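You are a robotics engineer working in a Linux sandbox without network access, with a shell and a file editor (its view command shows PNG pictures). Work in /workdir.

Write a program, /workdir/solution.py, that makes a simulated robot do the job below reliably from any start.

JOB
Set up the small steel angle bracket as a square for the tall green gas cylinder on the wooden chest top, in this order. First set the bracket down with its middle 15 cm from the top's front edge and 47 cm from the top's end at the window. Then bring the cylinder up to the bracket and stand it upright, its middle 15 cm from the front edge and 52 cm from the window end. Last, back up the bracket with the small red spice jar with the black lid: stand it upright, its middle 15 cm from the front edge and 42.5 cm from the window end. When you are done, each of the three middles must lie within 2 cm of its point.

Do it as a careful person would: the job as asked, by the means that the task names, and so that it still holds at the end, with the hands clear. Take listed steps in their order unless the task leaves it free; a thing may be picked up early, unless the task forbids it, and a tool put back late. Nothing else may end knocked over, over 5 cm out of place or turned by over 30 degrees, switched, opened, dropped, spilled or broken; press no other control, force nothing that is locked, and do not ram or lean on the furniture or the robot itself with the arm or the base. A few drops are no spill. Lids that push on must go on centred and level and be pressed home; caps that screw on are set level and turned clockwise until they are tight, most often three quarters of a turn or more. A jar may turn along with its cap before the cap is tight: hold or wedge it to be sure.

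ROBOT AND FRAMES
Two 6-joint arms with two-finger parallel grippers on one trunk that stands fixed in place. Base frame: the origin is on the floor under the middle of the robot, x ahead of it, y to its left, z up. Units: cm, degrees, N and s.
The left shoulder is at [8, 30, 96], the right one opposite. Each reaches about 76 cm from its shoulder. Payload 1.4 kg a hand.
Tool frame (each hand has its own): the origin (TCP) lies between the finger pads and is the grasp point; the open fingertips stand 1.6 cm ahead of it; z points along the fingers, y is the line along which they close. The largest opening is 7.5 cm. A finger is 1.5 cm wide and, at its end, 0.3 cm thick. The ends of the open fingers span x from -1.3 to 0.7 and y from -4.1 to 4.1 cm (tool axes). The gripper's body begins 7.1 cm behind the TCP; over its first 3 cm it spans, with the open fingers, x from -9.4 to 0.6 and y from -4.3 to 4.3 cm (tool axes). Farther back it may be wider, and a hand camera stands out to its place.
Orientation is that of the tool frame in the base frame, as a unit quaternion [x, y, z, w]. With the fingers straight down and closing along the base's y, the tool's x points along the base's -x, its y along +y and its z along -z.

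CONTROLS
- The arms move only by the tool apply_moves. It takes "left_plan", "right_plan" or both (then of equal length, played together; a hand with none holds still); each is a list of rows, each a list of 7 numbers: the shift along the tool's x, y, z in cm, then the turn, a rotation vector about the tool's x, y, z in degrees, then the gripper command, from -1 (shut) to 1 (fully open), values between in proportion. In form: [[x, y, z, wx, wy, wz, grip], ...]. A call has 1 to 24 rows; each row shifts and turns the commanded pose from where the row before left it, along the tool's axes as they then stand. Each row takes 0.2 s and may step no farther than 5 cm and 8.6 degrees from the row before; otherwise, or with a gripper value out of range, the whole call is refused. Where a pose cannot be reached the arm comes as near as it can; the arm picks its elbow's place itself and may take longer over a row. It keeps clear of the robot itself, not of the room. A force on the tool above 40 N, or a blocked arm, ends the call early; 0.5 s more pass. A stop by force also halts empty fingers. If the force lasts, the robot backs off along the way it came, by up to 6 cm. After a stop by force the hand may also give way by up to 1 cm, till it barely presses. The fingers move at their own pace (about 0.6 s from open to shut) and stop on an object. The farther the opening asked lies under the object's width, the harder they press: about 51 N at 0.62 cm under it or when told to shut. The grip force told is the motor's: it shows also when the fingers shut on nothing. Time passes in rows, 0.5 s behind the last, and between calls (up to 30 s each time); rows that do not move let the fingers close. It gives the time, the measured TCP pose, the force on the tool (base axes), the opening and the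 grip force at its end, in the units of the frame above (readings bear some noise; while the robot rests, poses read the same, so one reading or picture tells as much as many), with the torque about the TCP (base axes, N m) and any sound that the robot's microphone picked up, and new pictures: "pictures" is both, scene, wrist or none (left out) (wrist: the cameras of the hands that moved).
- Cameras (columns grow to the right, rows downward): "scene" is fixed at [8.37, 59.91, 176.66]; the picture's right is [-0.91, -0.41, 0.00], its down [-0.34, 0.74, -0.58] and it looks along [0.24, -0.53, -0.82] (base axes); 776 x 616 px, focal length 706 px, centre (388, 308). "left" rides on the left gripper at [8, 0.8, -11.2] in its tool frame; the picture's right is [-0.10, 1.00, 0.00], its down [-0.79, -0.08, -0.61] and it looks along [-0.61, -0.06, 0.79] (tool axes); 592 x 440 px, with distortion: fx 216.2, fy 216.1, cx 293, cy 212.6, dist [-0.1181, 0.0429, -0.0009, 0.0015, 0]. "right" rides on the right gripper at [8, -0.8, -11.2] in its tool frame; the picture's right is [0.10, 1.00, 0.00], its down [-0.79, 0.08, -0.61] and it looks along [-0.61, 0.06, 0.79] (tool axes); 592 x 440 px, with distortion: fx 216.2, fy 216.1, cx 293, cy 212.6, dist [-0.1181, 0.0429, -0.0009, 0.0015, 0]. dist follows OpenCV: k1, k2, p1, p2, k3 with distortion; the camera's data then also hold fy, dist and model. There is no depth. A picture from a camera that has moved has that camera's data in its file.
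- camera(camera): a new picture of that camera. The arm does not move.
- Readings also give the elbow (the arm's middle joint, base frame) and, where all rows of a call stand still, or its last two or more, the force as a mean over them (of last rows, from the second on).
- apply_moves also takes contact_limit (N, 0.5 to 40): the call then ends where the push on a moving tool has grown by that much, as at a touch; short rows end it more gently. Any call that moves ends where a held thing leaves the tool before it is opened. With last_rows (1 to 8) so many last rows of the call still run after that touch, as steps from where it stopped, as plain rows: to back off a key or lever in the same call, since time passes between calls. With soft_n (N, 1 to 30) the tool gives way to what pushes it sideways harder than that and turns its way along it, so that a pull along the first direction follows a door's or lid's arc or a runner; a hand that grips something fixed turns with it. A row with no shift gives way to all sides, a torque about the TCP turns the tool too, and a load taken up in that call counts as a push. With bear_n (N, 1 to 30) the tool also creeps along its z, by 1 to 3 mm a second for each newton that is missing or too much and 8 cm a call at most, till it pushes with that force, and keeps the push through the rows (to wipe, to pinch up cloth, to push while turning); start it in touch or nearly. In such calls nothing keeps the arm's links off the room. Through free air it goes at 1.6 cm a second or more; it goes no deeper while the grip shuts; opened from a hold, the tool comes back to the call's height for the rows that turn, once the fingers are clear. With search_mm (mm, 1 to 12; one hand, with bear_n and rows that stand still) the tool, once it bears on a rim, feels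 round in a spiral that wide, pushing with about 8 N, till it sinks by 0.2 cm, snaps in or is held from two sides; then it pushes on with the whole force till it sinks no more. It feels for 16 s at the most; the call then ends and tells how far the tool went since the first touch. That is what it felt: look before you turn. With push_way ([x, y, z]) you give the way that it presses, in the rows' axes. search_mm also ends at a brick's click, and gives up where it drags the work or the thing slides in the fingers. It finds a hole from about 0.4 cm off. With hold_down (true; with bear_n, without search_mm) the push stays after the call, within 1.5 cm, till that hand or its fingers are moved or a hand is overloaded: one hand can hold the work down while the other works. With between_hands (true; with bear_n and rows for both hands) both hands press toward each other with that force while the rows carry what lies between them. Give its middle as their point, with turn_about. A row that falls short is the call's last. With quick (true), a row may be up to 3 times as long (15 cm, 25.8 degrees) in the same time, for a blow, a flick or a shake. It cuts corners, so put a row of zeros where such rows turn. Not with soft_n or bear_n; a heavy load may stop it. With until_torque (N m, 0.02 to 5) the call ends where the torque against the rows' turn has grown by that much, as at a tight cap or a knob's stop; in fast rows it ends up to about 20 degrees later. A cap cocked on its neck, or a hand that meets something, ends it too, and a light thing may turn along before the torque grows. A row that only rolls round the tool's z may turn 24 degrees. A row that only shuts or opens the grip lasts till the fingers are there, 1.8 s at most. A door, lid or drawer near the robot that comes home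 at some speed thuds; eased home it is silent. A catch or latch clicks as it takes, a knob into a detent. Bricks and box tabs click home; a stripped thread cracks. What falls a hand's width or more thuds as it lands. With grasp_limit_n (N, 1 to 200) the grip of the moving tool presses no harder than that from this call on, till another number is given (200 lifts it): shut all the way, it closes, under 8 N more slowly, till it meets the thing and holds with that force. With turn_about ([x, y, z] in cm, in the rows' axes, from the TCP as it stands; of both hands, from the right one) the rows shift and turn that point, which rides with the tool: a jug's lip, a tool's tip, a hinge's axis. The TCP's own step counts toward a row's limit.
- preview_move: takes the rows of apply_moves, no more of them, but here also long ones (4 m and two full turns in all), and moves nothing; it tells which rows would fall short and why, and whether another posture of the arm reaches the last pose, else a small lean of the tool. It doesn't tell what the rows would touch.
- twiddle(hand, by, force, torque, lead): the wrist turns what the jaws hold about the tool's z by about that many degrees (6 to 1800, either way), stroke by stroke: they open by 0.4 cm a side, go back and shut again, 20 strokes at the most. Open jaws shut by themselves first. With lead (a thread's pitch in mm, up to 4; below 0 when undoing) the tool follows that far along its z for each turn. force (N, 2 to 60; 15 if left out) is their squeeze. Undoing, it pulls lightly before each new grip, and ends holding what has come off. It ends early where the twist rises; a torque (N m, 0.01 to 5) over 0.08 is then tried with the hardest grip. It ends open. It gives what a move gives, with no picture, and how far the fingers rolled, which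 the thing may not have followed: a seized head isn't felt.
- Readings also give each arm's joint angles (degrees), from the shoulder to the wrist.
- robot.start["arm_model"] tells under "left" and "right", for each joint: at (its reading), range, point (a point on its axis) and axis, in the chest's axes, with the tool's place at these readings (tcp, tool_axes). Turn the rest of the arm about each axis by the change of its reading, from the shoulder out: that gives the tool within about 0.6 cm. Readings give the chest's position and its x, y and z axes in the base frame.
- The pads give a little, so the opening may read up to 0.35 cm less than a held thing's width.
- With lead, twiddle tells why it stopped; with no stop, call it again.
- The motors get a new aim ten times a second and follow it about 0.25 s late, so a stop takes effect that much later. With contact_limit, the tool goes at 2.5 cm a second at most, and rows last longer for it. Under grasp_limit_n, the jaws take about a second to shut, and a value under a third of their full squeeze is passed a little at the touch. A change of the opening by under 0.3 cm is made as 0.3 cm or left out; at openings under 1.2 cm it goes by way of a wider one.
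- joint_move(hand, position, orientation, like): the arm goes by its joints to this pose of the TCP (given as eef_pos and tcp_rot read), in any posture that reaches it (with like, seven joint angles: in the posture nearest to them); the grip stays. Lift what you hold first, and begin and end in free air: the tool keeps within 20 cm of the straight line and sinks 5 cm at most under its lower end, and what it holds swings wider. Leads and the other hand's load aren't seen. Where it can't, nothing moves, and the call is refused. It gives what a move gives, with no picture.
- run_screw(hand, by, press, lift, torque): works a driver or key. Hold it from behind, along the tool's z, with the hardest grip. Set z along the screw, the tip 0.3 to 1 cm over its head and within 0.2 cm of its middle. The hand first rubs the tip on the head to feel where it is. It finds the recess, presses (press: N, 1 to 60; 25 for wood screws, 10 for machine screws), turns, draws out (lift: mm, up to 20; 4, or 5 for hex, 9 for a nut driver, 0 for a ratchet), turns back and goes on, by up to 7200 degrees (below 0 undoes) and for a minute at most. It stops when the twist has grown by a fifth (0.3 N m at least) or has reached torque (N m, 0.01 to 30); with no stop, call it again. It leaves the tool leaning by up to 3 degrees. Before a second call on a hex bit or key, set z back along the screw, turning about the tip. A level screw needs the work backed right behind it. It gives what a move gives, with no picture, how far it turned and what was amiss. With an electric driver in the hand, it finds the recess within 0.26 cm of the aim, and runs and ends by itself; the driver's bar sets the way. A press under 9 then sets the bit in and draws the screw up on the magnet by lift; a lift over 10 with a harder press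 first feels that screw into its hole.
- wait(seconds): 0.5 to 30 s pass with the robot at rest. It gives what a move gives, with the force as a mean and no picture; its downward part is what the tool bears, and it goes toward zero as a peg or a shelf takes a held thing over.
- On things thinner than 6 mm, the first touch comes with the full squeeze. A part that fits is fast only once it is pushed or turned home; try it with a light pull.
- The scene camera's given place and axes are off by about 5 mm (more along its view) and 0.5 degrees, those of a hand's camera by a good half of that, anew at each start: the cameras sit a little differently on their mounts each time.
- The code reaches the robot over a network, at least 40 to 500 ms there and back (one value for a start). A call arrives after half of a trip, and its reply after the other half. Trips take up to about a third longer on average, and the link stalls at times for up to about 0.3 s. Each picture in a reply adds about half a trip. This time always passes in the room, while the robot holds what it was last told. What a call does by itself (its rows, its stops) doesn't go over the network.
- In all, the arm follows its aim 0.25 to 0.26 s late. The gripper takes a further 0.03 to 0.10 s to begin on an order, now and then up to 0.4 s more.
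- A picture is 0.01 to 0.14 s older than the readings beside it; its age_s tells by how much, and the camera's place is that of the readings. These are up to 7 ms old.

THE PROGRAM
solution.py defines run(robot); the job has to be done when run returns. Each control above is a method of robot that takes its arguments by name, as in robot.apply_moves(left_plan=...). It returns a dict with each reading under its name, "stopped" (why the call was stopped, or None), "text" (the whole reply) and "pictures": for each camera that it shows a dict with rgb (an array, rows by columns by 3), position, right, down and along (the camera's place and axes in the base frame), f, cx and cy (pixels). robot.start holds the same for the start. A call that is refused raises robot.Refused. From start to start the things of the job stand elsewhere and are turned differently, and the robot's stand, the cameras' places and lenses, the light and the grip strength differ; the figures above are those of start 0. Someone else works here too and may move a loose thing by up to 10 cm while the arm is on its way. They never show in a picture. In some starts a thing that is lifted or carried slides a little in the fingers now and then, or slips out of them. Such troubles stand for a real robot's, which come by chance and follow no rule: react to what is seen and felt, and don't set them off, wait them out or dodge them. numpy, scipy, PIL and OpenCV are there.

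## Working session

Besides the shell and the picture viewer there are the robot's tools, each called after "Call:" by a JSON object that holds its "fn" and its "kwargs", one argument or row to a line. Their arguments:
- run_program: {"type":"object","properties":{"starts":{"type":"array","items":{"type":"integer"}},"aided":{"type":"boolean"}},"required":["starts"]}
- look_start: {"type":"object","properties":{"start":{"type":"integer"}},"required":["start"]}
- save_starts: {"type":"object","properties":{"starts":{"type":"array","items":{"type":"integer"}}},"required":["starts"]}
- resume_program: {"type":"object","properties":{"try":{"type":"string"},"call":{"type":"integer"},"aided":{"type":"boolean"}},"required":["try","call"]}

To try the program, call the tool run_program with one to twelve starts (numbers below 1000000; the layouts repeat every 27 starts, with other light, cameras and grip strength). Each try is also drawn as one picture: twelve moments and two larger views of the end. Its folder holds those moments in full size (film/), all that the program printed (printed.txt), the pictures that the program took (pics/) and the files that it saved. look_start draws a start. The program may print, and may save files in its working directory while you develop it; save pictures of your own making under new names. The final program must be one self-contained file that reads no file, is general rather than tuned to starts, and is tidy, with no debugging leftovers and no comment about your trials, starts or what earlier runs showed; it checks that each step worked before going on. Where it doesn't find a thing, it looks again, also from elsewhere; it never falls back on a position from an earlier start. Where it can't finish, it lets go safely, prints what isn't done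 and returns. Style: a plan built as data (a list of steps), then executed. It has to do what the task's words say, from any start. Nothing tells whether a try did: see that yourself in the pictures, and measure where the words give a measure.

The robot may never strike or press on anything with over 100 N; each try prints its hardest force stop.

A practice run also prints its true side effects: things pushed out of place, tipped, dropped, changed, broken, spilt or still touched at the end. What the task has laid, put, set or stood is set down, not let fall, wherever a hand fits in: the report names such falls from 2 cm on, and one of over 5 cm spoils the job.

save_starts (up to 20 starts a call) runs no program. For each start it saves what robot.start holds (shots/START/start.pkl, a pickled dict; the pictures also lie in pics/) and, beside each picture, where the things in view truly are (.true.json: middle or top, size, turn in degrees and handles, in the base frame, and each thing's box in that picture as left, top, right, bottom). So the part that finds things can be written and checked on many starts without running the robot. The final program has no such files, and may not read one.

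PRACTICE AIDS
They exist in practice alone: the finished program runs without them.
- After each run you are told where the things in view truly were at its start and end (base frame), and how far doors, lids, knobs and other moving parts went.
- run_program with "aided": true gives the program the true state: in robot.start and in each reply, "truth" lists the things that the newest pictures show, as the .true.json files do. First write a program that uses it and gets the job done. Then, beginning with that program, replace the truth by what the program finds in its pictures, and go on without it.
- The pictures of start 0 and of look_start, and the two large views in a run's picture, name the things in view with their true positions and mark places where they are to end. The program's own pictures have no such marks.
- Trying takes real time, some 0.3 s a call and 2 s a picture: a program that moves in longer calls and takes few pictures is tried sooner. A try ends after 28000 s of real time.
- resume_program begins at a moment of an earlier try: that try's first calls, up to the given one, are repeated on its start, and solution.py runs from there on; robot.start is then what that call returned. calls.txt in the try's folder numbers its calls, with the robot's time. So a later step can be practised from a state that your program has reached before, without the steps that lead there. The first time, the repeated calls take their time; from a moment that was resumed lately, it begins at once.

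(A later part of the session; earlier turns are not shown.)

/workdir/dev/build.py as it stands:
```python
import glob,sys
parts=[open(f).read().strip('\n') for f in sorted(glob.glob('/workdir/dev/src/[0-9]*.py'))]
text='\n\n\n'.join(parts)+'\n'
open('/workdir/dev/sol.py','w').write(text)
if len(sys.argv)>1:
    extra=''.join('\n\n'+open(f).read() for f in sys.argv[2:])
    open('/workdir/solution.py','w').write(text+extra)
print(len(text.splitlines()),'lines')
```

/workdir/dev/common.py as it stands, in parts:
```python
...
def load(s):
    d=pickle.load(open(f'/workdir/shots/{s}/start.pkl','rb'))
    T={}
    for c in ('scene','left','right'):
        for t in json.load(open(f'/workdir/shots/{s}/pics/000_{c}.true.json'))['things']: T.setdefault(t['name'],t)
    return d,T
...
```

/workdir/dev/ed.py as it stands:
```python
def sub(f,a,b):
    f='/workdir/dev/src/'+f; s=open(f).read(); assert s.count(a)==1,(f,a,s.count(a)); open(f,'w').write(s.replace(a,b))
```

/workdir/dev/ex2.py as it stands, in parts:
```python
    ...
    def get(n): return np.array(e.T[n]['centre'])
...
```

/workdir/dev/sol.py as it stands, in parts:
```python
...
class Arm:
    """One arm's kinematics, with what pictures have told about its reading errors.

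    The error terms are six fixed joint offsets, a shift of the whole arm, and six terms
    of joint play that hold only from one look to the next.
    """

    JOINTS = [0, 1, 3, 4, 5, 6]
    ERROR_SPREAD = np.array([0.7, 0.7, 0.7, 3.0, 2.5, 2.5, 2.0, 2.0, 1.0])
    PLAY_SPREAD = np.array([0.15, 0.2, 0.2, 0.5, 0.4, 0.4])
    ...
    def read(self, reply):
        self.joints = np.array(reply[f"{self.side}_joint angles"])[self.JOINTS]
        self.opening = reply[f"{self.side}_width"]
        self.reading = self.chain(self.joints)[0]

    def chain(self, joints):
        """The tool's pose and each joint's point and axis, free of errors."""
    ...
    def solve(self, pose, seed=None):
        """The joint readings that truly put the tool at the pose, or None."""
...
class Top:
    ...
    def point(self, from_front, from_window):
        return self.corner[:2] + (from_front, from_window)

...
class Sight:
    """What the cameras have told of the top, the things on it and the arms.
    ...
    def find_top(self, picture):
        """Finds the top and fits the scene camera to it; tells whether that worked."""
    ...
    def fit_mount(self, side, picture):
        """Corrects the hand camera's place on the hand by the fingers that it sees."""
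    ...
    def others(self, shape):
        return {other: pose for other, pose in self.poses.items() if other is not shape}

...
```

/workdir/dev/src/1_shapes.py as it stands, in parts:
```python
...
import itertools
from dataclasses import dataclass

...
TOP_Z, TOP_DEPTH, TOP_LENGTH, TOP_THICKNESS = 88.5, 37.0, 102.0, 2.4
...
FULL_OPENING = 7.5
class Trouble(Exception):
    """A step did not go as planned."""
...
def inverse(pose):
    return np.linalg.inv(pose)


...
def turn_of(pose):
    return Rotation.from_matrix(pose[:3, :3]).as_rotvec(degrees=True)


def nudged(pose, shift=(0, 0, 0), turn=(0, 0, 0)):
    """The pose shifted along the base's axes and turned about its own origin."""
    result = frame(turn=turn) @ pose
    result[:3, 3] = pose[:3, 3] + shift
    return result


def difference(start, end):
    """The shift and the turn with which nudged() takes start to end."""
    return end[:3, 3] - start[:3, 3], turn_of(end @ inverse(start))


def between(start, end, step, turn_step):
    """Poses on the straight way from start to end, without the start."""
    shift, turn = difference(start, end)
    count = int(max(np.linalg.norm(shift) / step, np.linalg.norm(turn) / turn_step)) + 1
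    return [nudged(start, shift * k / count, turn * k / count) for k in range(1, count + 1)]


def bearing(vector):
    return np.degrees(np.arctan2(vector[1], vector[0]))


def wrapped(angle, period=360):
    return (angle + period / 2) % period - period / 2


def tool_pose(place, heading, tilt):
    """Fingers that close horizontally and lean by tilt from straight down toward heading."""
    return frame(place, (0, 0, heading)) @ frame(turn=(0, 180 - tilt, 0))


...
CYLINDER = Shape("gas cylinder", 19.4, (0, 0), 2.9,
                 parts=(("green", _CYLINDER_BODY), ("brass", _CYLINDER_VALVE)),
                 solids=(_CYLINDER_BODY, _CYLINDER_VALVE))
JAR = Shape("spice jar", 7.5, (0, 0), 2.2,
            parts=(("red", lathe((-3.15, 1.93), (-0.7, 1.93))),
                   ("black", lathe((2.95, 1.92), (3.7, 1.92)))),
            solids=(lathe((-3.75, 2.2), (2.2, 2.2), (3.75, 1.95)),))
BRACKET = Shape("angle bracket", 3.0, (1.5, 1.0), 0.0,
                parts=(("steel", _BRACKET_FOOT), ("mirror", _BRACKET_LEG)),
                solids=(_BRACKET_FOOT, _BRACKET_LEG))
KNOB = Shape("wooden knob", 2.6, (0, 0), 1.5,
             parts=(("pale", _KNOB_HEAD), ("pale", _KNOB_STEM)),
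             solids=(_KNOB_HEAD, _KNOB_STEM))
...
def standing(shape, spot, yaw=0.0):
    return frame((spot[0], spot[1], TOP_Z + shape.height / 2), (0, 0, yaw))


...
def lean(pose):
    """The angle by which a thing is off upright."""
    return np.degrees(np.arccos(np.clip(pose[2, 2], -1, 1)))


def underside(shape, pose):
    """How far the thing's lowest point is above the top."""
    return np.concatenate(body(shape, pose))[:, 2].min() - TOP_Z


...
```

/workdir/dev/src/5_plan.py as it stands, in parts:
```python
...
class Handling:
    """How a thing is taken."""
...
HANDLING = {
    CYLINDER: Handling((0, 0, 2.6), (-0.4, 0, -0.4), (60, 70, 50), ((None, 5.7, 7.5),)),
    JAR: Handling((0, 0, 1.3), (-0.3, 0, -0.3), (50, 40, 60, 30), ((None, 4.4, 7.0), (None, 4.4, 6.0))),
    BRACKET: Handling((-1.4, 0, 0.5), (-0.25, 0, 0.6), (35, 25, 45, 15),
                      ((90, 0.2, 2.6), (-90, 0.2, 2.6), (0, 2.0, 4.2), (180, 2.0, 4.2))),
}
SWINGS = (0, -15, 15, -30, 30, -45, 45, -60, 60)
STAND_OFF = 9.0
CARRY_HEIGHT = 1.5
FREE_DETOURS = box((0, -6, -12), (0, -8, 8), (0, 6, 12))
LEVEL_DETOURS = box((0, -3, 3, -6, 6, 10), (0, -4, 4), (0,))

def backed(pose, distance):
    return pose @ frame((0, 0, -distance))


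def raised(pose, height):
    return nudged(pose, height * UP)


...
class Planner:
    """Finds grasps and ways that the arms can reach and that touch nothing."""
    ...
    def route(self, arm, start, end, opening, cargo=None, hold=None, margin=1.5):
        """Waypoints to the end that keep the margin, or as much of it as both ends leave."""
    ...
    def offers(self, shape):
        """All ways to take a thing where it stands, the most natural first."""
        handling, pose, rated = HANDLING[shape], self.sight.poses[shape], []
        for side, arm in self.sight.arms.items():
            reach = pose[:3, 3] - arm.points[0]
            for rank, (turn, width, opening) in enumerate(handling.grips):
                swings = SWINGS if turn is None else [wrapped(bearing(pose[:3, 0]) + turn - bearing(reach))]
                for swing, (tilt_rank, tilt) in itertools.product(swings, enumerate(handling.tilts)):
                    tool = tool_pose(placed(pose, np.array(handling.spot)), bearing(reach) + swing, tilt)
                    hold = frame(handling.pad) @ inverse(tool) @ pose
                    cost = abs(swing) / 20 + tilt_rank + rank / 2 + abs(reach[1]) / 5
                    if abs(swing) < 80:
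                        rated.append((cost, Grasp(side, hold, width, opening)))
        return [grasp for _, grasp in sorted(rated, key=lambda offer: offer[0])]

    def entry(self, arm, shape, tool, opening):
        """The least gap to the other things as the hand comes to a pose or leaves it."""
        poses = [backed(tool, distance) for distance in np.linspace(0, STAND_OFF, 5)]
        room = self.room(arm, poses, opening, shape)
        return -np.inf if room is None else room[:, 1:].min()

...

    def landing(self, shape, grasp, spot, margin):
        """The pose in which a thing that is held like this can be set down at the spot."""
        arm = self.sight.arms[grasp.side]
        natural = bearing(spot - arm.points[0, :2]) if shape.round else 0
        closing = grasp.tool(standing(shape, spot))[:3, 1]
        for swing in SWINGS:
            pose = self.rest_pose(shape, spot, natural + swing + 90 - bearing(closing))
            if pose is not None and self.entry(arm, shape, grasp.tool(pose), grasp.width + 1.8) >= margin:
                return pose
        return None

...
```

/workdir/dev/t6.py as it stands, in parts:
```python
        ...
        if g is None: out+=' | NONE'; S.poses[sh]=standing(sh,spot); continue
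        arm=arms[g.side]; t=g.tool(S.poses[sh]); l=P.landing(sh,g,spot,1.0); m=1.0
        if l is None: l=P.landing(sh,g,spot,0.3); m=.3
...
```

```bash
cd /workdir/dev; python - <<'EOF'
from ed import sub
sub('5_plan.py','''Handling((0, 0, 2.6), (-0.4''','''Handling((0, 0, 2.3), (-0.4''')
sub('5_plan.py','''Handling((0, 0, 1.3), (-0.3, 0, -0.3), (50, 40, 60, 30)''','''Handling((0, 0, 1.7), (-0.3, 0, 0.0), (50, 60, 40, 30)''')
sub('5_plan.py','''((90, 0.2, 2.6), (-90, 0.2, 2.6), (0, 2.0, 4.2), (180, 2.0, 4.2))''','''((90, 0.2, 2.2), (-90, 0.2, 2.2), (0, 2.0, 3.8), (180, 2.0, 3.8))''')
sub('5_plan.py','''CARRY_HEIGHT = 1.5
''','''CARRY_HEIGHT = 1.5
RELEASE_PLAY = 1.6
''')
sub('5_plan.py','''        """All ways to take a thing where it stands, the most natural first."""''','''        """All ways to take a thing where it stands, each with how awkward it is."""''')
sub('5_plan.py','''        return [grasp for _, grasp in sorted(rated, key=lambda offer: offer[0])]''','''        return rated''')
sub('5_plan.py','''rank / 2 + abs''','''rank / 4 + abs''')
s=open('src/5_plan.py').read()
s=s[:s.index('    def landing(')]+'''    def landing(self, shape, grasp, spot):
        """The pose in which a thing that is held like this can be set down at the spot, or None."""
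        arm = self.sight.arms[grasp.side]
        natural = bearing(spot - arm.points[0, :2]) if shape.round else 0
        closing = grasp.tool(standing(shape, spot))[:3, 1]
        for margin, swing in itertools.product((0.8, 0.2), SWINGS):
            pose = self.rest_pose(shape, spot, natural + swing + 90 - bearing(closing))
            if pose is not None and self.entry(arm, shape, grasp.tool(pose), grasp.width + RELEASE_PLAY) > margin:
                return pose
        return None

    def carry_route(self, shape, grasp, start, end):
        """The tool's waypoints that take a thing low over the top from one pose to another."""
        start, end = (raised(grasp.tool(pose), CARRY_HEIGHT) for pose in (start, end))
        return self.route(self.sight.arms[grasp.side], start, end, grasp.width, shape, grasp.hold)

    def grasp(self, shape, spot):
        """The best Grasp with which the thing can be taken and brought to the spot, or None."""
        pose, rated = self.sight.poses[shape], []
        for cost, grasp in self.offers(shape):
            room = self.entry(self.sight.arms[grasp.side], shape, grasp.tool(pose), grasp.opening)
            if room > 0.15:
                rated.append((cost + 4 * max(0, 1.2 - room), grasp))
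        for _, grasp in sorted(rated, key=lambda offer: offer[0])[:12]:
            end = self.landing(shape, grasp, spot)
            if end is not None and self.carry_route(shape, grasp, pose, end):
                return grasp
        return None

    def spots_aside(self, shape, goals):
        """Spots near a thing that are well clear of the goals and the other things."""
        here = self.sight.poses[shape][:2, 3]
        taken = [*goals, *(pose[:2, 3] for pose in self.sight.others(shape).values())]
        spots = [self.sight.top.point(x, y) for x in (8, 12, 16, 20) for y in range(15, 90, 3)]
        spots = [spot for spot in spots if np.linalg.norm(taken - spot, axis=1).min() > 9]
        return sorted(spots, key=lambda spot: np.linalg.norm(spot - here))[:5]
'''
open('src/5_plan.py','w').write(s)
sub('1_shapes.py','from dataclasses import dataclass','from dataclasses import dataclass, replace')
EOF
cat > src/6_work.py <<'EOF'
# ---------------------------------------------------------------- the work

@dataclass(frozen=True)
class Step:
    """Stand a thing with its middle so far from the top's front edge and its window end."""
    shape: Shape
    from_front: float
    from_window: float


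PLAN = [
    Step(BRACKET, from_front=15, from_window=47),
    Step(CYLINDER, from_front=15, from_window=52),
    Step(JAR, from_front=15, from_window=42.5),
]
TOLERANCE = 1.5
MOST_ROUNDS = 24

OUTWARD = {"left": 1, "right": -1}
LOOKOUTS = (("right", 40, 15), ("left", 62, -15), ("right", 22, 0), ("left", 80, 0))
FREE_PACE, CARRY_PACE, FINE_PACE = 3.0, 1.0, 0.6   # cm a row


def rest_pose(side, spread=32):
    """Where a hand waits, clear of the top and out of the scene camera's way."""
    return tool_pose((22, OUTWARD[side] * spread, 102), -OUTWARD[side] * 10, 28)


def apart(first, second):
    """The distance and the angle between two poses."""
    return tuple(np.linalg.norm(part) for part in difference(first, second))


class Worker:
    """Moves the hands, looks, and checks each move."""

    def __init__(self, robot):
        self.robot = robot
        self.arms = {side: Arm(side, robot.start) for side in OUTWARD}
        self.sight = Sight(self.arms)
        self.planner = Planner(self.sight)
        self.engaged = None   # the arm whose fingers are at a thing
        self.resting = set()

    # ------------------------------------------------------------ single moves

    def send(self, plans, **options):
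        try:
            reply = self.robot.apply_moves(**{f"{arm.side}_plan": rows for arm, rows in plans.items()},
                                           **options)
        except self.robot.Refused as refusal:
            raise Trouble(f"a move was refused: {refusal}") from refusal
        for arm in self.arms.values():
            arm.read(reply)
        return reply

    def hold_still(self, arms, rows=1, **options):
        return self.send({arm: [[0.0] * 6 + [arm.grip]] * rows for arm in arms}, **options)

    def set_opening(self, arm, opening):
        arm.grip = float(np.clip(2 * opening / FULL_OPENING - 1, -1, 1))
        self.hold_still([arm], rows=4)

    def move(self, arm, waypoints, pace):
        """Takes the tool through true poses, in straight lines."""
        here, joints, rows = arm.reading, arm.joints, []
        for waypoint in waypoints:
            joints = arm.solve(waypoint, joints)
            if joints is None:
                raise Trouble(f"the {arm.side} hand cannot reach its aim")
            aim = arm.chain(joints)[0]
            for pose in between(here, aim, pace, 2.5 * pace) + [aim]:
                step, here = inverse(here) @ pose, pose
                rows.append([*step[:3, 3].tolist(), *turn_of(step).tolist(), arm.grip])
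        self.resting.discard(arm)
        for first in range(0, len(rows), 24):
            stopped = self.send({arm: rows[first:first + 24]})["stopped"]
            if stopped:
                raise Trouble(f"the {arm.side} hand was stopped: {stopped}")

    def travel(self, arm, pose):
        """Takes an empty hand to a pose, around whatever is in the way."""
        way = self.planner.route(arm, arm.pose, pose, arm.opening)
        if way is None:
            raise Trouble(f"the {arm.side} hand has no free way")
        self.move(arm, way, FREE_PACE)

    def rest(self, *arms):
        for arm in arms:
            if arm not in self.resting:
                self.travel(arm, rest_pose(arm.side))
                self.resting.add(arm)

    # ------------------------------------------------------------ looking

    def look(self, *arms):
        pictures = self.hold_still(arms, pictures="both")["pictures"]
        overview = len(self.resting) == len(self.arms)
        self.sight.look(pictures, (CYLINDER, JAR, BRACKET, KNOB) if overview else (CYLINDER, JAR, BRACKET))

    def prepare(self):
        """Draws the hands back, finds the top and fits the cameras."""
        for arm in self.arms.values():
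            self.move(arm, [nudged(arm.pose, (-4, 0, 9), (0, -8, 0))], FREE_PACE)
        for spread in (32, 42, 24):
            for arm in self.arms.values():
                self.move(arm, [rest_pose(arm.side, spread)], FREE_PACE)
            pictures = self.hold_still(self.arms.values(), pictures="both")["pictures"]
            if self.sight.find_top(pictures["scene"]):
                break
        else:
            raise Trouble("the chest top is not in sight")
        for side in self.arms:
            self.sight.fit_mount(side, pictures[side])
        self.resting.update(self.arms.values())

    def survey(self, shapes):
        """Looks for the things from the rest poses, and from nearer while one is missing."""
        self.rest(*self.arms.values())
        self.look(*self.arms.values())
        missing = set(shapes) - self.sight.seen
        for side, from_window, heading in LOOKOUTS:
            arm = self.arms[side]
            lookout = tool_pose((*self.sight.top.point(2, from_window), TOP_Z + 15), heading, 45)
            if missing and self.planner.entry(arm, None, lookout, arm.opening) > 2:
                self.travel(arm, lookout)
                self.look(arm)
                missing -= self.sight.seen
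                self.rest(arm)
        if missing:
            raise Trouble("not in sight: " + ", ".join(shape.name for shape in missing))

    # ------------------------------------------------------------ handling

    def approach(self, arm, shape, grasp):
        """Closes in on a thing by stages, with a look before each."""
        aim = self.sight.poses[shape]
        self.set_opening(arm, grasp.opening)
        self.travel(arm, backed(grasp.tool(aim), STAND_OFF))
        for distance in (5.0, 0, 0, 0, 0):
            self.look(arm)
            if shape not in self.sight.seen:
                raise Trouble(f"the {shape.name} is out of sight")
            shift, turn = apart(aim, self.sight.poses[shape])
            if shift > 1.2 or turn > 25:
                raise Trouble(f"the {shape.name} is not where it was")
            tool = backed(grasp.tool(self.sight.poses[shape]), distance)
            if distance == 0 and apart(arm.pose, tool)[0] < 0.3:
                return
            self.engaged = arm
            self.move(arm, [tool], CARRY_PACE)
        raise Trouble(f"the {arm.side} hand does not settle at the {shape.name}")

    def grip(self, arm, shape, grasp):
        offset = (inverse(arm.pose) @ self.sight.poses[shape] - grasp.hold)[:3, 3]
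        self.set_opening(arm, 0)
        if abs(arm.opening - grasp.width) > 0.6:
            raise Trouble(f"the fingers missed the {shape.name}")
        arm.held, arm.hold = shape, nudged(grasp.hold, offset * (1, 0, 1))

    def check_hold(self, arm, grasp):
        """Looks at the held thing; gives the grasp as it is now."""
        self.look(arm)
        if arm.held not in self.sight.seen or abs(arm.opening - grasp.width) > 0.6:
            raise Trouble(f"the {arm.held.name} has left the fingers")
        return replace(grasp, hold=arm.hold)

    def carry(self, arm, shape, grasp, spot):
        """Lifts the held thing a little and brings it over the spot; gives its pose there."""
        self.move(arm, [raised(arm.pose, CARRY_HEIGHT)], FINE_PACE)
        for _ in range(14):
            now = self.check_hold(arm, grasp)
            here, end = self.sight.poses[shape], self.planner.landing(shape, now, spot)
            if end is None:
                raise Trouble(f"there is no room for the {shape.name}")
            if np.linalg.norm((here - end)[:2, 3]) < 0.3 and apart(here, end)[1] < 4:
                return end
            below = standing(shape, here[:2, 3], bearing(here[:3, 0]))
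            way = self.planner.carry_route(shape, now, below, end)
            if way is None:
                raise Trouble(f"there is no free way for the {shape.name}")
            lifted = raised(now.tool(below), CARRY_HEIGHT)
            low = underside(shape, here) < CARRY_HEIGHT / 2
            self.move(arm, [lifted if low else between(lifted, way[0], 9, 40)[0]], CARRY_PACE)
        raise Trouble(f"the {shape.name} does not settle over its spot")

    def set_down(self, arm, shape, grasp, end):
        """Lowers the held thing until it stands on the top."""
        for _ in range(3):
            self.move(arm, [raised(end @ inverse(arm.hold), -0.25)], FINE_PACE)
            self.check_hold(arm, grasp)
            if underside(shape, self.sight.poses[shape]) < 0.25:
                return
        raise Trouble(f"the {shape.name} does not come down")

    def let_go(self):
        """Opens the fingers that are at a thing, with the thing on the top, and draws them out."""
        arm = self.engaged
        if arm is None:
            return
        if arm.held:
            shape, pose = arm.held, arm.pose @ arm.hold
            if underside(shape, pose) > 0.25:
                self.move(arm, [raised(arm.pose, -underside(shape, pose))], FINE_PACE)
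            self.sight.poses[shape] = standing(shape, pose[:2, 3], bearing(pose[:3, 0]))
            arm.held = None
        if arm.grip == -1:
            self.set_opening(arm, arm.opening + RELEASE_PLAY)
        self.engaged = None
        self.move(arm, [backed(arm.pose, STAND_OFF)], CARRY_PACE)

    def bring(self, shape, spot, grasp):
        arm = self.arms[grasp.side]
        try:
            self.approach(arm, shape, grasp)
            self.grip(arm, shape, grasp)
            self.set_down(arm, shape, grasp, self.carry(arm, shape, grasp, spot))
        finally:
            self.let_go()

    # ------------------------------------------------------------ the plan

    def goal(self, step):
        return self.sight.top.point(step.from_front, step.from_window)

    def miss(self, step):
        """How far a step's thing was last seen from its point."""
        if step.shape not in self.sight.poses:
            return np.inf
        return np.linalg.norm(self.sight.poses[step.shape][:2, 3] - self.goal(step))

    def open_steps(self, plan):
        """The first step that does not hold, and all after it."""
        return list(itertools.dropwhile(lambda step: self.miss(step) <= TOLERANCE, plan))

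    def advance(self, plan):
        """Does the first open step, or first clears away a later thing that forestalls or blocks it."""
        step, *later = self.open_steps(plan)
        early = [other.shape for other in reversed(later) if self.miss(other) < 2 * TOLERANCE]
        moves = [] if early else [(step.shape, self.goal(step))]
        ends = np.array([self.goal(step), self.sight.poses[step.shape][:2, 3]])

        def nearness(shape):
            return np.linalg.norm(ends - self.sight.poses[shape][:2, 3], axis=1).min()

        for shape in early or sorted((other.shape for other in later), key=nearness):
            moves += [(shape, spot) for spot in self.planner.spots_aside(shape, map(self.goal, plan))]
        for shape, spot in moves:
            grasp = self.planner.grasp(shape, spot)
            if grasp:
                return self.bring(shape, spot, grasp)
        raise Trouble(f"the {step.shape.name} cannot be brought to its point")

    def execute(self, plan):
        """Works through the plan, checking all of it after each move; gives the open steps."""
        self.prepare()
        for _ in range(MOST_ROUNDS):
            try:
                self.survey([step.shape for step in plan])
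                if not self.open_steps(plan):
                    break
                self.advance(plan)
            except Trouble as trouble:
                print(f"Trying again: {trouble}.")
        return self.open_steps(plan)


def run(robot):
    try:
        undone = Worker(robot).execute(PLAN)
    except Trouble as trouble:
        print(f"Stopping: {trouble}.")
        undone = PLAN
    for step in undone:
        print(f"Not done: the {step.shape.name} at {step.from_front} cm from the front edge "
              f"and {step.from_window} cm from the window end.")
    if not undone:
        print("Done: the bracket, the cylinder and the jar stand at their points.")
EOF
cat > devlog.py <<'EOF'
import pickle as _pickle, traceback as _tb, time as _time
_NAMES={CYLINDER:'soda gas cylinder',JAR:'paprika jar',BRACKET:'angle bracket',KNOB:'spare wooden knob'}
_run=run
def run(robot):
    log=[('start',{},robot.start)]; out=open('trace.txt','w'); truth={}
    def note(r):
        for t in r.get('truth') or []: truth[t['name']]=t
    note(robot.start)
    def f(v): return '['+' '.join(f'{x:.2f}' for x in np.ravel(v))+']'
    class R:
        start=robot.start; Refused=robot.Refused
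        def apply_moves(s,**k):
            r=robot.apply_moves(**k); log.append(('apply_moves',k,r)); note(r)
            fr=[x.name for x in _tb.extract_stack()[:-1] if x.name not in ('send','run','execute','<module>','hold_still','_look')][-2:]
            for side in ('left','right'):
                if side+'_plan' in k:
                    print(f"#{len(log)-1} t{r['t']} {'.'.join(fr)} {side[0]} n{len(k[side+'_plan'])} p{r[side+'_eef_pos']} F{r[side+'_contact_force']} w{r[side+'_width']} g{r[side+'_grasp_force']} {r['stopped'] or ''} {[(a,r[a]) for a in r if 'reach' in a or 'sound' in a or 'heard' in a] or ''}",file=out,flush=True)
            return r
    look0=Sight.look
    def _look(self,pictures,shapes):
        look0(self,pictures,shapes); s='     '
        for side,a in self.arms.items():
            if side in pictures:
                d=difference(a.reading,a.pose); s+=f' {side[0]}err{f(d[0])}{f(d[1])}'
                if a.held: s+=f' hold{f(a.hold[:3,3])} lean{lean(self.poses[a.held]):.1f} under{underside(a.held,self.poses[a.held]):.2f}'
        s+='\n     '
        off=self.top.corner-(np.array(truth['canning chest top']['top'])-(17,51,0)) if truth else None
        fresh={t['name'] for t in log[-1][2].get('truth') or []}
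        for sh in shapes:
            nm=_NAMES[sh]; s+=' '+nm.split()[-1][:4]+('' if sh in self.seen else '?')
            if sh not in self.poses: s+='LOST'; continue
            p=self.poses[sh]
            if nm in fresh:
                t=truth[nm]; s+=f" e{f(p[:3,3]-off-t['centre'])}"+(f" y{wrapped(bearing(p[:3,0])-t['yaw']):.0f}" if sh is BRACKET else '')+(f" TILT{t['tilt']}" if t['tilt'] else '')
                if sh is not KNOB: s+=f" @{t['centre']}"
            else: s+=' '+f(p[:3,3]-self.top.corner)+(f" y{bearing(p[:3,0]):.0f}" if sh is BRACKET else '')
        print(s,file=out,flush=True)
    Sight.look=_look
    try: _run(R())
    finally:
        Sight.look=look0
        for _,_,r in log:
            for p in r.get('pictures',{}).values(): p['rgb']=np.asarray(p['rgb'])
        _pickle.dump(log,open('log.pkl','wb'))
EOF
python build.py devlog.py
sed -i 's/l=P.landing(sh,g,spot,1.0); m=1.0/l=P.landing(sh,g,spot); m=round(P.entry(arm,sh,g.tool(l),g.width+1.6),1)/; /if l is None: l=/d; s/park=tool_pose(.*,0,30);/park=rest_pose(g.side);/' t6.py; python t6.py
```

```text
1163 lines
 0 50.0  0.0 | r w0.2 h   0 t 35 e 1.0 -> h   0 t 35 dy 0.0 m5.7 r[1, 1, 1] | l w5.7 h -24 t 60 e13.5 -> h -35 t 60 dy 0.3 m7.3 r[1, 1, 1] | r w4.4 h  18 t 50 e 8.4 -> h  27 t 50 dy-0.1 m0.9 r[1, 1, 1] 1.7s
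 1 55.0  0.0 | r w0.2 h   0 t 35 e 0.9 -> h   0 t 35 dy 0.0 m7.6 r[1, 1, 1] | l w5.7 h -22 t 60 e11.5 -> h -32 t 60 dy 0.3 m7.3 r[1, 1, 1] | r w4.4 h  13 t 50 e10.0 -> h  25 t 50 dy-0.1 m0.9 r[1, 1, 1] 1.7s
 2 50.0  5.0 | r w2.0 h -10 t 35 e 1.8 -> h   0 t 35 dy-0.0 m9.9 r[1, 1, 1] | l w5.7 h  -8 t 60 e 9.8 -> h -30 t 60 dy 0.0 m7.3 r[1, 1, 1] | r w4.4 h  21 t 50 e11.6 -> h  32 t 50 dy 0.0 m0.9 r[1, 1, 1] 1.8s
 3 55.0  0.0 | r w2.0 h  13 t 35 e 2.3 -> h  -0 t 35 dy 0.0 m6.7 r[1, 1, 1] | l w5.7 h -20 t 60 e12.4 -> h -32 t 60 dy-0.0 m7.3 r[1, 1, 1] | r w4.4 h  10 t 50 e13.8 -> h  25 t 50 dy 0.0 m0.9 r[1, 1, 1] 1.7s
 4 55.0  0.0 | r w0.2 h   9 t 45 e 1.5 -> h   0 t 45 dy 0.0 m3.9 r[1, 1, 1] | l w5.7 h -12 t 60 e 9.2 -> h -32 t 60 dy 0.3 m7.3 r[1, 1, 1] | r w4.4 h  18 t 50 e 6.8 -> h  25 t 50 dy-0.1 m0.9 r[1, 1, 1] 1.7s
 5 60.0 -5.0 | r w2.0 h  32 t 35 e 2.4 -> h   0 t 35 dy 0.0 m7.7 r[1, 1, 1] | l w5.7 h -22 t 60 e11.1 -> h -33 t 60 dy 0.0 m7.3 r[1, 1, 1] | r w4.4 h   8 t 50 e 9.5 -> h  18 t 50 dy 0.0 m0.9 r[1, 1, 1] 1.7s
 6 50.0 -5.0 | r w0.2 h -16 t 35 e 0.9 -> h   0 t 35 dy 0.0 m7.1 r[1, 1, 1] | l w5.7 h -27 t 60 e 7.5 -> h -39 t 60 dy 0.3 m7.3 r[1, 1, 1] | r w4.4 h   9 t 50 e 9.6 -> h  21 t 50 dy-0.1 m0.9 r[1, 1, 1] 1.7s
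 7 50.0 -5.0 | r w2.0 h  40 t 35 e 3.8 -> h   0 t 35 dy 0.0 m10.7 r[1, 1, 1] | l w5.7 h -18 t 60 e 8.3 -> h -39 t 60 dy 0.0 m7.3 r[1, 1, 1] | r w4.4 h   5 t 50 e12.5 -> h  21 t 50 dy 0.0 m0.9 r[1, 1, 1] 1.7s
 8 55.0  0.0 | r w2.0 h -15 t 35 e 1.3 -> h   0 t 35 dy 0.0 m7.3 r[1, 1, 1] | l w5.7 h -18 t 60 e 8.7 -> h -32 t 60 dy-0.0 m7.3 r[1, 1, 1] | r w4.4 h  13 t 50 e11.0 -> h  25 t 50 dy 0.0 m0.9 r[1, 1, 1] 1.7s
 9 50.0  5.0 | r w0.2 h   3 t 35 e 2.4 -> h  -0 t 35 dy-0.0 m7.9 r[1, 1, 1] | l w5.7 h -12 t 60 e10.1 -> h -30 t 60 dy 0.3 m7.3 r[1, 1, 1] | r w4.4 h  25 t 50 e 9.0 -> h  32 t 50 dy-0.1 m0.9 r[1, 1, 1] 1.6s
10 50.0 -5.0 | r w0.2 h  -7 t 35 e 3.1 -> h   0 t 35 dy 0.0 m10.5 r[1, 1, 1] | l w5.7 h -23 t 60 e 8.8 -> h -39 t 60 dy 0.3 m7.3 r[1, 1, 1] | r w4.4 h   5 t 50 e12.2 -> h  21 t 50 dy-0.1 m0.9 r[1, 1, 1] 1.6s
11 50.0  5.0 | r w2.0 h -12 t 35 e 2.4 -> h   0 t 35 dy-0.0 m10.4 r[1, 1, 1] | l w5.7 h  -5 t 60 e 8.9 -> h -30 t 60 dy 0.0 m7.3 r[1, 1, 1] | r w4.4 h  21 t 50 e12.6 -> h  32 t 50 dy 0.0 m0.9 r[1, 1, 1] 1.7s
12 55.0  0.0 | r w2.0 h   0 t 35 e 2.8 -> h   0 t 35 dy 0.0 m12.3 r[1, 1, 1] | l w5.7 h -11 t 60 e 8.4 -> h -32 t 60 dy-0.0 m7.3 r[1, 1, 1] | r w4.4 h  10 t 50 e14.2 -> h  25 t 50 dy 0.0 m0.9 r[1, 1, 1] 1.7s
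13 55.0 -5.0 | r w2.0 h  10 t 35 e 2.0 -> h  -0 t 35 dy 0.0 m9.8 r[1, 1, 1] | l w5.7 h -19 t 60 e 9.7 -> h -36 t 60 dy 0.0 m7.3 r[1, 1, 1] | r w4.4 h   6 t 50 e11.7 -> h  19 t 50 dy 0.0 m0.9 r[1, 1, 1] 1.6s
14 50.0  5.0 | r w0.2 h   0 t 35 e 4.4 -> h   0 t 35 dy-0.0 m10.7 r[1, 1, 1] | l w5.7 h  -5 t 60 e 9.0 -> h -30 t 60 dy 0.3 m7.3 r[1, 1, 1] | r w4.4 h  18 t 50 e13.4 -> h  32 t 50 dy-0.1 m0.9 r[1, 1, 1] 1.7s
15 55.0  0.0 | r w2.0 h  -1 t 35 e 4.9 -> h  -0 t 35 dy 0.0 m12.0 r[1, 1, 1] | l w5.7 h -15 t 60 e 9.7 -> h -32 t 60 dy-0.0 m7.3 r[1, 1, 1] | r w4.4 h   9 t 50 e13.8 -> h  25 t 50 dy 0.0 m0.9 r[1, 1, 1] 1.6s
16 50.0  0.0 | r w0.2 h   0 t 35 e 1.3 -> h   0 t 35 dy 0.0 m8.4 r[1, 1, 1] | l w5.7 h -15 t 60 e 9.1 -> h -35 t 60 dy 0.3 m7.3 r[1, 1, 1] | r w4.4 h  14 t 50 e11.2 -> h  27 t 50 dy-0.1 m0.9 r[1, 1, 1] 1.7s
17 60.0  0.0 | r w0.2 h -25 t 35 e 5.6 -> h   0 t 35 dy 0.0 m6.9 r[1, 1, 1] | l w5.7 h -18 t 60 e11.5 -> h -29 t 60 dy 0.3 m7.3 r[1, 1, 1] | r w4.4 h   9 t 50 e13.4 -> h  22 t 50 dy-0.1 m0.9 r[1, 1, 1] 1.8s
18 50.0 -5.0 | r w0.2 h   0 t 45 e 1.4 -> h   0 t 45 dy 0.0 m6.2 r[1, 1, 1] | l w5.7 h -23 t 60 e 9.4 -> h -39 t 60 dy 0.3 m7.3 r[1, 1, 1] | r w4.4 h  10 t 50 e 9.1 -> h  21 t 50 dy-0.1 m0.9 r[1, 1, 1] 1.7s
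19 55.0 -5.0 | r w2.0 h  21 t 35 e 4.7 -> h   0 t 35 dy 0.0 m11.5 r[1, 1, 1] | l w5.7 h -16 t 60 e 9.1 -> h -36 t 60 dy 0.0 m7.3 r[1, 1, 1] | r w4.4 h   4 t 50 e13.3 -> h  19 t 50 dy 0.0 m0.9 r[1, 1, 1] 1.8s
20 55.0  5.0 | r w0.2 h   0 t 35 e 1.5 -> h   0 t 35 dy-0.0 m6.4 r[1, 1, 1] | l w5.7 h -15 t 60 e12.2 -> h -27 t 60 dy 0.3 m7.3 r[1, 1, 1] | r w4.4 h  21 t 50 e 8.7 -> h  29 t 50 dy-0.1 m0.9 r[1, 1, 1] 1.7s
21 55.0  0.0 | r w2.0 h  -3 t 35 e 1.9 -> h   0 t 35 dy 0.0 m8.4 r[1, 1, 1] | l w5.7 h -20 t 60 e10.6 -> h -32 t 60 dy-0.0 m7.3 r[1, 1, 1] | r w4.4 h  13 t 50 e11.8 -> h  25 t 50 dy 0.0 m0.9 r[1, 1, 1] 1.6s
22 55.0  5.0 | r w0.2 h   0 t 45 e 0.3 -> h   0 t 45 dy-0.0 m6.0 r[1, 1, 1] | l w5.7 h -15 t 60 e12.1 -> h -27 t 60 dy 0.3 m7.3 r[1, 1, 1] | r w4.4 h  22 t 50 e 9.6 -> h  29 t 50 dy-0.1 m0.9 r[1, 1, 1] 1.6s
23 50.0 -5.0 | r w0.2 h   0 t 35 e 1.4 -> h   0 t 35 dy 0.0 m7.5 r[1, 1, 1] | l w5.7 h -24 t 60 e 9.8 -> h -39 t 60 dy 0.3 m7.3 r[1, 1, 1] | r w4.4 h   8 t 50 e10.1 -> h  21 t 50 dy-0.1 m0.9 r[1, 1, 1] 1.5s
24 60.0 -5.0 | r w0.2 h   0 t 35 e 3.5 -> h   0 t 35 dy 0.0 m10.5 r[1, 1, 1] | l w5.7 h -14 t 60 e 7.6 -> h -33 t 60 dy 0.3 m7.3 r[1, 1, 1] | r w4.4 h   3 t 50 e13.0 -> h  18 t 50 dy-0.1 m0.9 r[1, 1, 1] 1.6s
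25 55.0 -5.0 | r w2.0 h  -6 t 35 e 2.3 -> h   0 t 35 dy 0.0 m10.4 r[1, 1, 1] | l w5.7 h -21 t 60 e 9.5 -> h -36 t 60 dy 0.0 m7.3 r[1, 1, 1] | r w4.4 h   5 t 50 e12.5 -> h  19 t 50 dy 0.0 m0.9 r[1, 1, 1] 1.6s
26 55.0  0.0 | r w2.0 h  12 t 35 e 0.4 -> h   0 t 35 dy 0.0 m6.9 r[1, 1, 1] | l w5.7 h -14 t 60 e10.5 -> h -32 t 60 dy-0.0 m7.3 r[1, 1, 1] | r w4.4 h  16 t 50 e 8.9 -> h  25 t 50 dy 0.0 m0.9 r[1, 1, 1] 1.6s
```

Call:
{"fn": "run_program", "kwargs": {
  "starts": [0,3],
  "aided": true
}}

```text
start 0: the program ran to its end; ended at 126 s after 78 calls; force stops 0; side effects: none; picture: runs/005_start0/film.png
truly, at the start (base frame, cm): angle bracket middle [42.0, -10.2, 90.0], turned 90.0 degrees; canning chest top top [50.0, 0.0, 88.5], turned -90.0 degrees; soda gas cylinder middle [44.1, 12.8, 98.2], turned -96.0 degrees; paprika jar middle [44.7, -17.5, 92.2], turned -19.0 degrees; spare wooden knob middle [43.0, 29.8, 89.8], turned 90.0 degrees; right canning chest top drawer middle [43.3, -25.0, 69.3], slid to 0.0 (shut 0.0, open 17.5); left canning chest top drawer middle [43.3, 25.0, 69.3], slid to 0.0 (shut 0.0, open 17.5)
truly, at the end (base frame, cm): angle bracket middle [48.2, -3.9, 90.0], turned 90.0 degrees; canning chest top top [50.0, 0.0, 88.5], turned -90.0 degrees; soda gas cylinder middle [48.8, 1.0, 98.2], turned -108.0 degrees; paprika jar middle [48.3, -8.5, 92.2], turned -10.0 degrees; spare wooden knob middle [43.0, 29.8, 89.8], turned 90.0 degrees; left canning chest top drawer middle [43.3, 25.0, 69.3], slid to 0.0 (shut 0.0, open 17.5); right canning chest top drawer middle [43.3, -25.0, 69.3], slid to 0.0 (shut 0.0, open 17.5)
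truly, parts that move: right canning chest top drawer slides from 0 (shut) to 175 (open) mm: 0 at the start, 0 to 0 on the way, 0 at the end; left canning chest top drawer slides from 0 (shut) to 175 (open) mm: 0 at the start, 0 to 0 on the way, 0 at the end
Done: the bracket, the cylinder and the jar stand at their points.

start 3: the program ran to its end; ended at 154 s after 95 calls; force stops 0; side effects: angle bracket was let fall 2 cm into its place; picture: runs/005_start3/film.png
truly, at the start (base frame, cm): angle bracket middle [45.5, -14.6, 90.0], turned -167.0 degrees; canning chest top top [55.0, 0.0, 88.5], turned -90.0 degrees; soda gas cylinder middle [52.0, 12.9, 98.2], turned 9.0 degrees; paprika jar middle [49.3, -22.6, 92.2], turned 179.0 degrees; spare wooden knob middle [48.0, 29.6, 89.8], turned 90.0 degrees; right canning chest top drawer middle [48.3, -25.0, 69.3], slid to 0.0 (shut 0.0, open 17.5); left canning chest top drawer middle [48.3, 25.0, 69.3], slid to 0.0 (shut 0.0, open 17.5)
truly, at the end (base frame, cm): angle bracket middle [52.5, -3.1, 90.0], turned 176.0 degrees; canning chest top top [55.0, 0.0, 88.5], turned -90.0 degrees; soda gas cylinder middle [52.1, 2.0, 98.2], turned -3.0 degrees; paprika jar middle [53.2, -8.5, 92.2], turned -166.0 degrees; spare wooden knob middle [48.0, 29.6, 89.8], turned 90.0 degrees; right canning chest top drawer middle [48.3, -25.0, 69.3], slid to 0.0 (shut 0.0, open 17.5); left canning chest top drawer middle [48.3, 25.0, 69.3], slid to 0.0 (shut 0.0, open 17.5)
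truly, parts that move: right canning chest top drawer slides from 0 (shut) to 175 (open) mm: 0 at the start, 0 to 0 on the way, 0 at the end; left canning chest top drawer slides from 0 (shut) to 175 (open) mm: 0 at the start, 0 to 0 on the way, 0 at the end
Trying again: the angle bracket has left the fingers.
Trying again: the left hand does not settle at the gas cylinder.
Trying again: the left hand was stopped: stopped in row 2 (left hand): the arm was blocked; the commanded pose is now the measured one.
Done: the bracket, the cylinder and the jar stand at their points.
```

View /workdir/runs/005_start3/film.png

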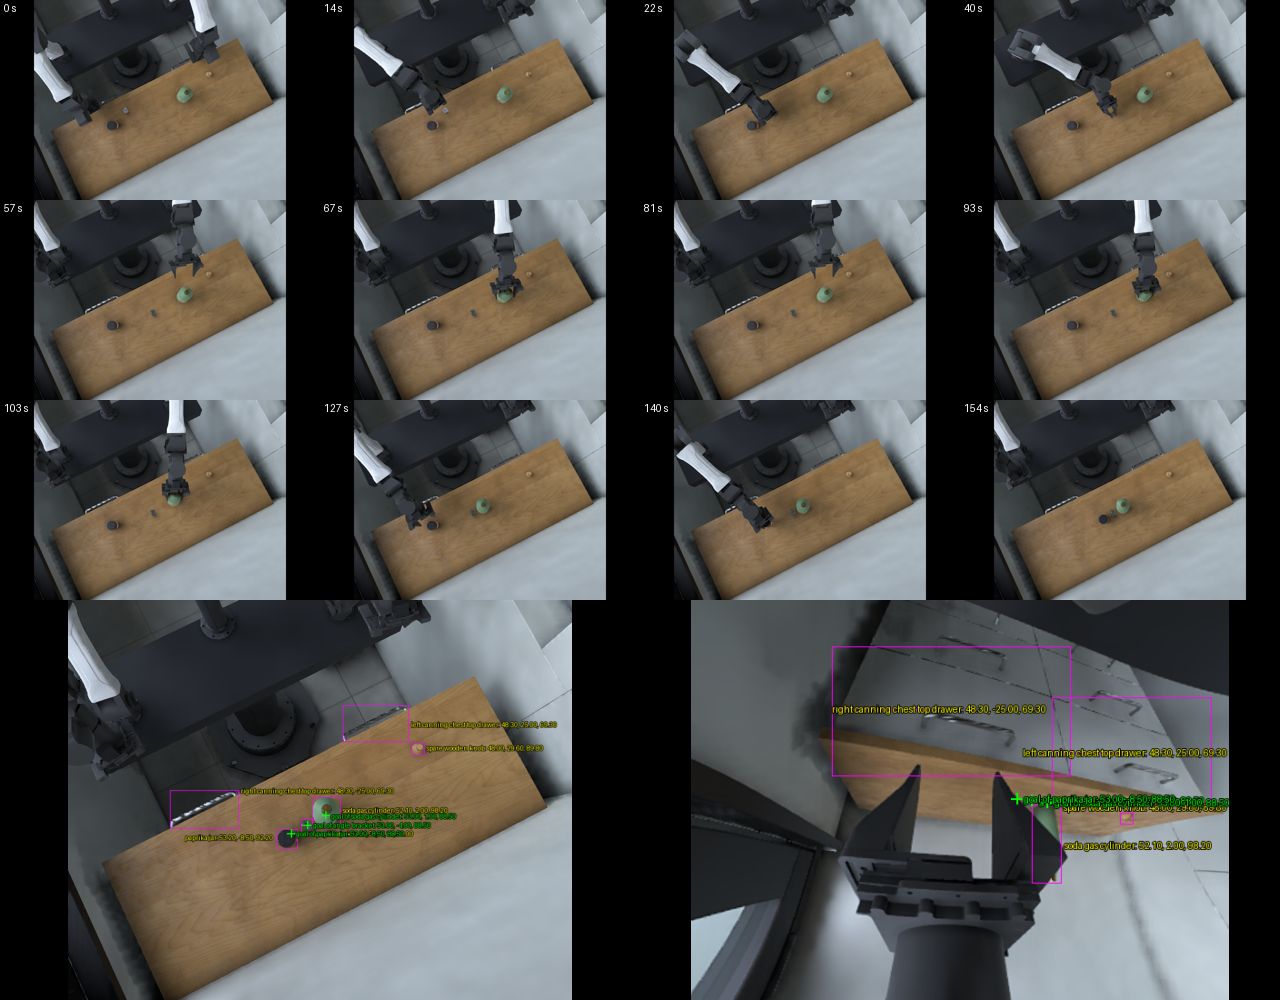

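```bash
cd /workdir/runs; cat 005_start0/trace.txt | cut -c1-230
```

```text
cat: 005_start0/trace.txt: No such file or directory
```

```bash
cd /workdir/runs; cat 005_start3/trace.txt | cut -c1-230
```

```text
cat: 005_start3/trace.txt: No such file or directory
```

```bash
cd /workdir/runs; ls -la 005_start0 005_start3; head -5 005_start3/calls.txt | cut -c1-300; ls 005_start3/pics | wc -l; cat 005_start3/printed.txt; df -h /workdir | tail -1
```

```text
005_start0:
total 1324
drwxr-xr-x  4 agent agent    4096 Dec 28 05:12 .
drwxr-xr-x 13 agent agent    4096 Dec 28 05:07 ..
-rw-r--r--  1 agent agent    1716 Jan  1  1970 calls.txt
drwxr-xr-x  2 agent agent    4096 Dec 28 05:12 film
-rw-r--r--  1 agent agent 1272055 Jan  1  1970 film.png
drwxr-xr-x  2 agent agent    4096 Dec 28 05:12 pics
-rw-r--r--  1 agent agent      67 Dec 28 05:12 printed.txt
-rw-r--r--  1 agent agent   53878 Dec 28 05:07 solution.py

005_start3:
total 1244
drwxr-xr-x  4 agent agent    4096 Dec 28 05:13 .
drwxr-xr-x 13 agent agent    4096 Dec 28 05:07 ..
-rw-r--r--  1 agent agent    2106 Jan  1  1970 calls.txt
drwxr-xr-x  2 agent agent    4096 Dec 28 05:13 film
-rw-r--r--  1 agent agent 1188781 Jan  1  1970 film.png
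drwxr-xr-x  2 agent agent    4096 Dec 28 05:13 pics
-rw-r--r--  1 agent agent     322 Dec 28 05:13 printed.txt
-rw-r--r--  1 agent agent   53878 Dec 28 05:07 solution.py
1 1.6 s apply_moves
2 3.2 s apply_moves
3 4.8 s apply_moves
4 6.2 s apply_moves
5 7.0 s apply_moves
170
Trying again: the angle bracket has left the fingers.
Trying again: the left hand does not settle at the gas cylinder.
Trying again: the left hand was stopped: stopped in row 2 (left hand): the arm was blocked; the commanded pose is now the measured one.
Done: the bracket, the cylinder and the jar stand at their points.
/dev/vda        252G  2.0G   80G   3% /
```

```bash
cd /workdir/dev; python - <<'EOF'
s=open('devlog.py').read()
s=s.replace('''        for _,_,r in log:
            for p in r.get('pictures',{}).values(): p['rgb']=np.asarray(p['rgb'])
        _pickle.dump(log,open('log.pkl','wb'))''','''        out.close()
        small=[(a,k,dict(r,pictures={c:{x:y for x,y in p.items() if x!='rgb'} for c,p in (r.get('pictures') or {}).items()})) for a,k,r in log]
        with open('log.pkl','wb') as fh: _pickle.dump(small,fh)''')
open('devlog.py','w').write(s)
EOF
cat >> common.py <<'EOF'
def trylog(name):
    L=pickle.load(open(f'/workdir/runs/{name}/log.pkl','rb'))
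    for i,(a,k,r) in enumerate(L):
        for c,p in r['pictures'].items(): p['rgb']=cv2.imread(f'/workdir/runs/{name}/pics/{i:03d}_{c}.png')[...,::-1].copy()
    return L
EOF
python build.py devlog.py; ls ../runs/005_start3/pics | head -20 | tr '\n' ' '
```

```text
1163 lines
000_left.json 000_left.png 000_right.json 000_right.png 000_scene.json 000_scene.png 006_left.json 006_left.png 006_right.json 006_right.png 006_scene.json 006_scene.png 007_left.json 007_left.png 007_right.json 007_right.png 007_scene.json 007_scene.png 011_right.json 011_right.png 
```

Call:
{"fn": "run_program", "kwargs": {
  "starts": [0,3],
  "aided": true
}}

```text
start 0: the program ran to its end; ended at 137 s after 86 calls; force stops 0; side effects: none; picture: runs/006_start0/film.png
truly, at the start (base frame, cm): angle bracket middle [42.0, -10.2, 90.0], turned 90.0 degrees; canning chest top top [50.0, 0.0, 88.5], turned -90.0 degrees; soda gas cylinder middle [44.1, 12.8, 98.2], turned -96.0 degrees; paprika jar middle [44.7, -17.5, 92.2], turned -19.0 degrees; spare wooden knob middle [43.0, 29.8, 89.8], turned 90.0 degrees; right canning chest top drawer middle [43.3, -25.0, 69.3], slid to 0.0 (shut 0.0, open 17.5); left canning chest top drawer middle [43.3, 25.0, 69.3], slid to 0.0 (shut 0.0, open 17.5)
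truly, at the end (base frame, cm): angle bracket middle [48.3, -3.6, 90.0], turned 90.0 degrees; canning chest top top [50.0, 0.0, 88.5], turned -90.0 degrees; soda gas cylinder middle [48.6, 0.9, 98.2], turned -107.0 degrees; paprika jar middle [48.2, -8.0, 92.2], turned -9.0 degrees; spare wooden knob middle [43.0, 29.8, 89.8], turned 90.0 degrees; left canning chest top drawer middle [43.3, 25.0, 69.3], slid to 0.0 (shut 0.0, open 17.5); right canning chest top drawer middle [43.3, -25.0, 69.3], slid to 0.0 (shut 0.0, open 17.5)
truly, parts that move: right canning chest top drawer slides from 0 (shut) to 175 (open) mm: 0 at the start, 0 to 0 on the way, 0 at the end; left canning chest top drawer slides from 0 (shut) to 175 (open) mm: 0 at the start, 0 to 0 on the way, 0 at the end
Done: the bracket, the cylinder and the jar stand at their points.

start 3: the program ran to its end; ended at 136 s after 80 calls; force stops 0; side effects: none; picture: runs/006_start3/film.png
truly, at the start (base frame, cm): angle bracket middle [45.5, -14.6, 90.0], turned -167.0 degrees; canning chest top top [55.0, 0.0, 88.5], turned -90.0 degrees; soda gas cylinder middle [52.0, 12.9, 98.2], turned 9.0 degrees; paprika jar middle [49.3, -22.6, 92.2], turned 179.0 degrees; spare wooden knob middle [48.0, 29.6, 89.8], turned 90.0 degrees; right canning chest top drawer middle [48.3, -25.0, 69.3], slid to 0.0 (shut 0.0, open 17.5); left canning chest top drawer middle [48.3, 25.0, 69.3], slid to 0.0 (shut 0.0, open 17.5)
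truly, at the end (base frame, cm): angle bracket middle [52.5, -3.1, 90.0], turned 178.0 degrees; canning chest top top [55.0, 0.0, 88.5], turned -90.0 degrees; soda gas cylinder middle [54.1, 0.9, 98.2], turned -3.0 degrees; paprika jar middle [52.9, -8.4, 92.2], turned -166.0 degrees; spare wooden knob middle [48.0, 29.6, 89.8], turned 90.0 degrees; left canning chest top drawer middle [48.3, 25.0, 69.3], slid to 0.0 (shut 0.0, open 17.5); right canning chest top drawer middle [48.3, -25.0, 69.3], slid to 0.0 (shut 0.0, open 17.5)
truly, parts that move: right canning chest top drawer slides from 0 (shut) to 175 (open) mm: 0 at the start, 0 to 0 on the way, 0 at the end; left canning chest top drawer slides from 0 (shut) to 175 (open) mm: 0 at the start, 0 to 0 on the way, 0 at the end
Trying again: the angle bracket has left the fingers.
Trying again: the left hand was stopped: stopped in row 6 (left hand): the arm was blocked; the commanded pose is now the measured one.
Done: the bracket, the cylinder and the jar stand at their points.
```

```bash
cd /workdir/runs; ls 006_start0; cat 006_start0/trace.txt | cut -c1-230
```

```text
calls.txt
film
film.png
pics
printed.txt
solution.pycat: 006_start0/trace.txt: No such file or directory
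```

```bash
cd /workdir/runs; cat 006_start3/trace.txt | cut -c1-230
```

```text
cat: 006_start3/trace.txt: No such file or directory
```

```bash
cd /workdir/dev; grep -c _pickle ../runs/006_start3/solution.py; python - <<'EOF'
s=open('build.py').read()
s=s.replace("for f in sys.argv[2:])","for f in sys.argv[1:] if f!='final')")
open('build.py','w').write(s)
EOF
python build.py devlog.py; grep -c _pickle ../solution.py; python -c "
import ast;ast.parse(open('/workdir/solution.py').read())"
```

```text
0
1163 lines
2
```

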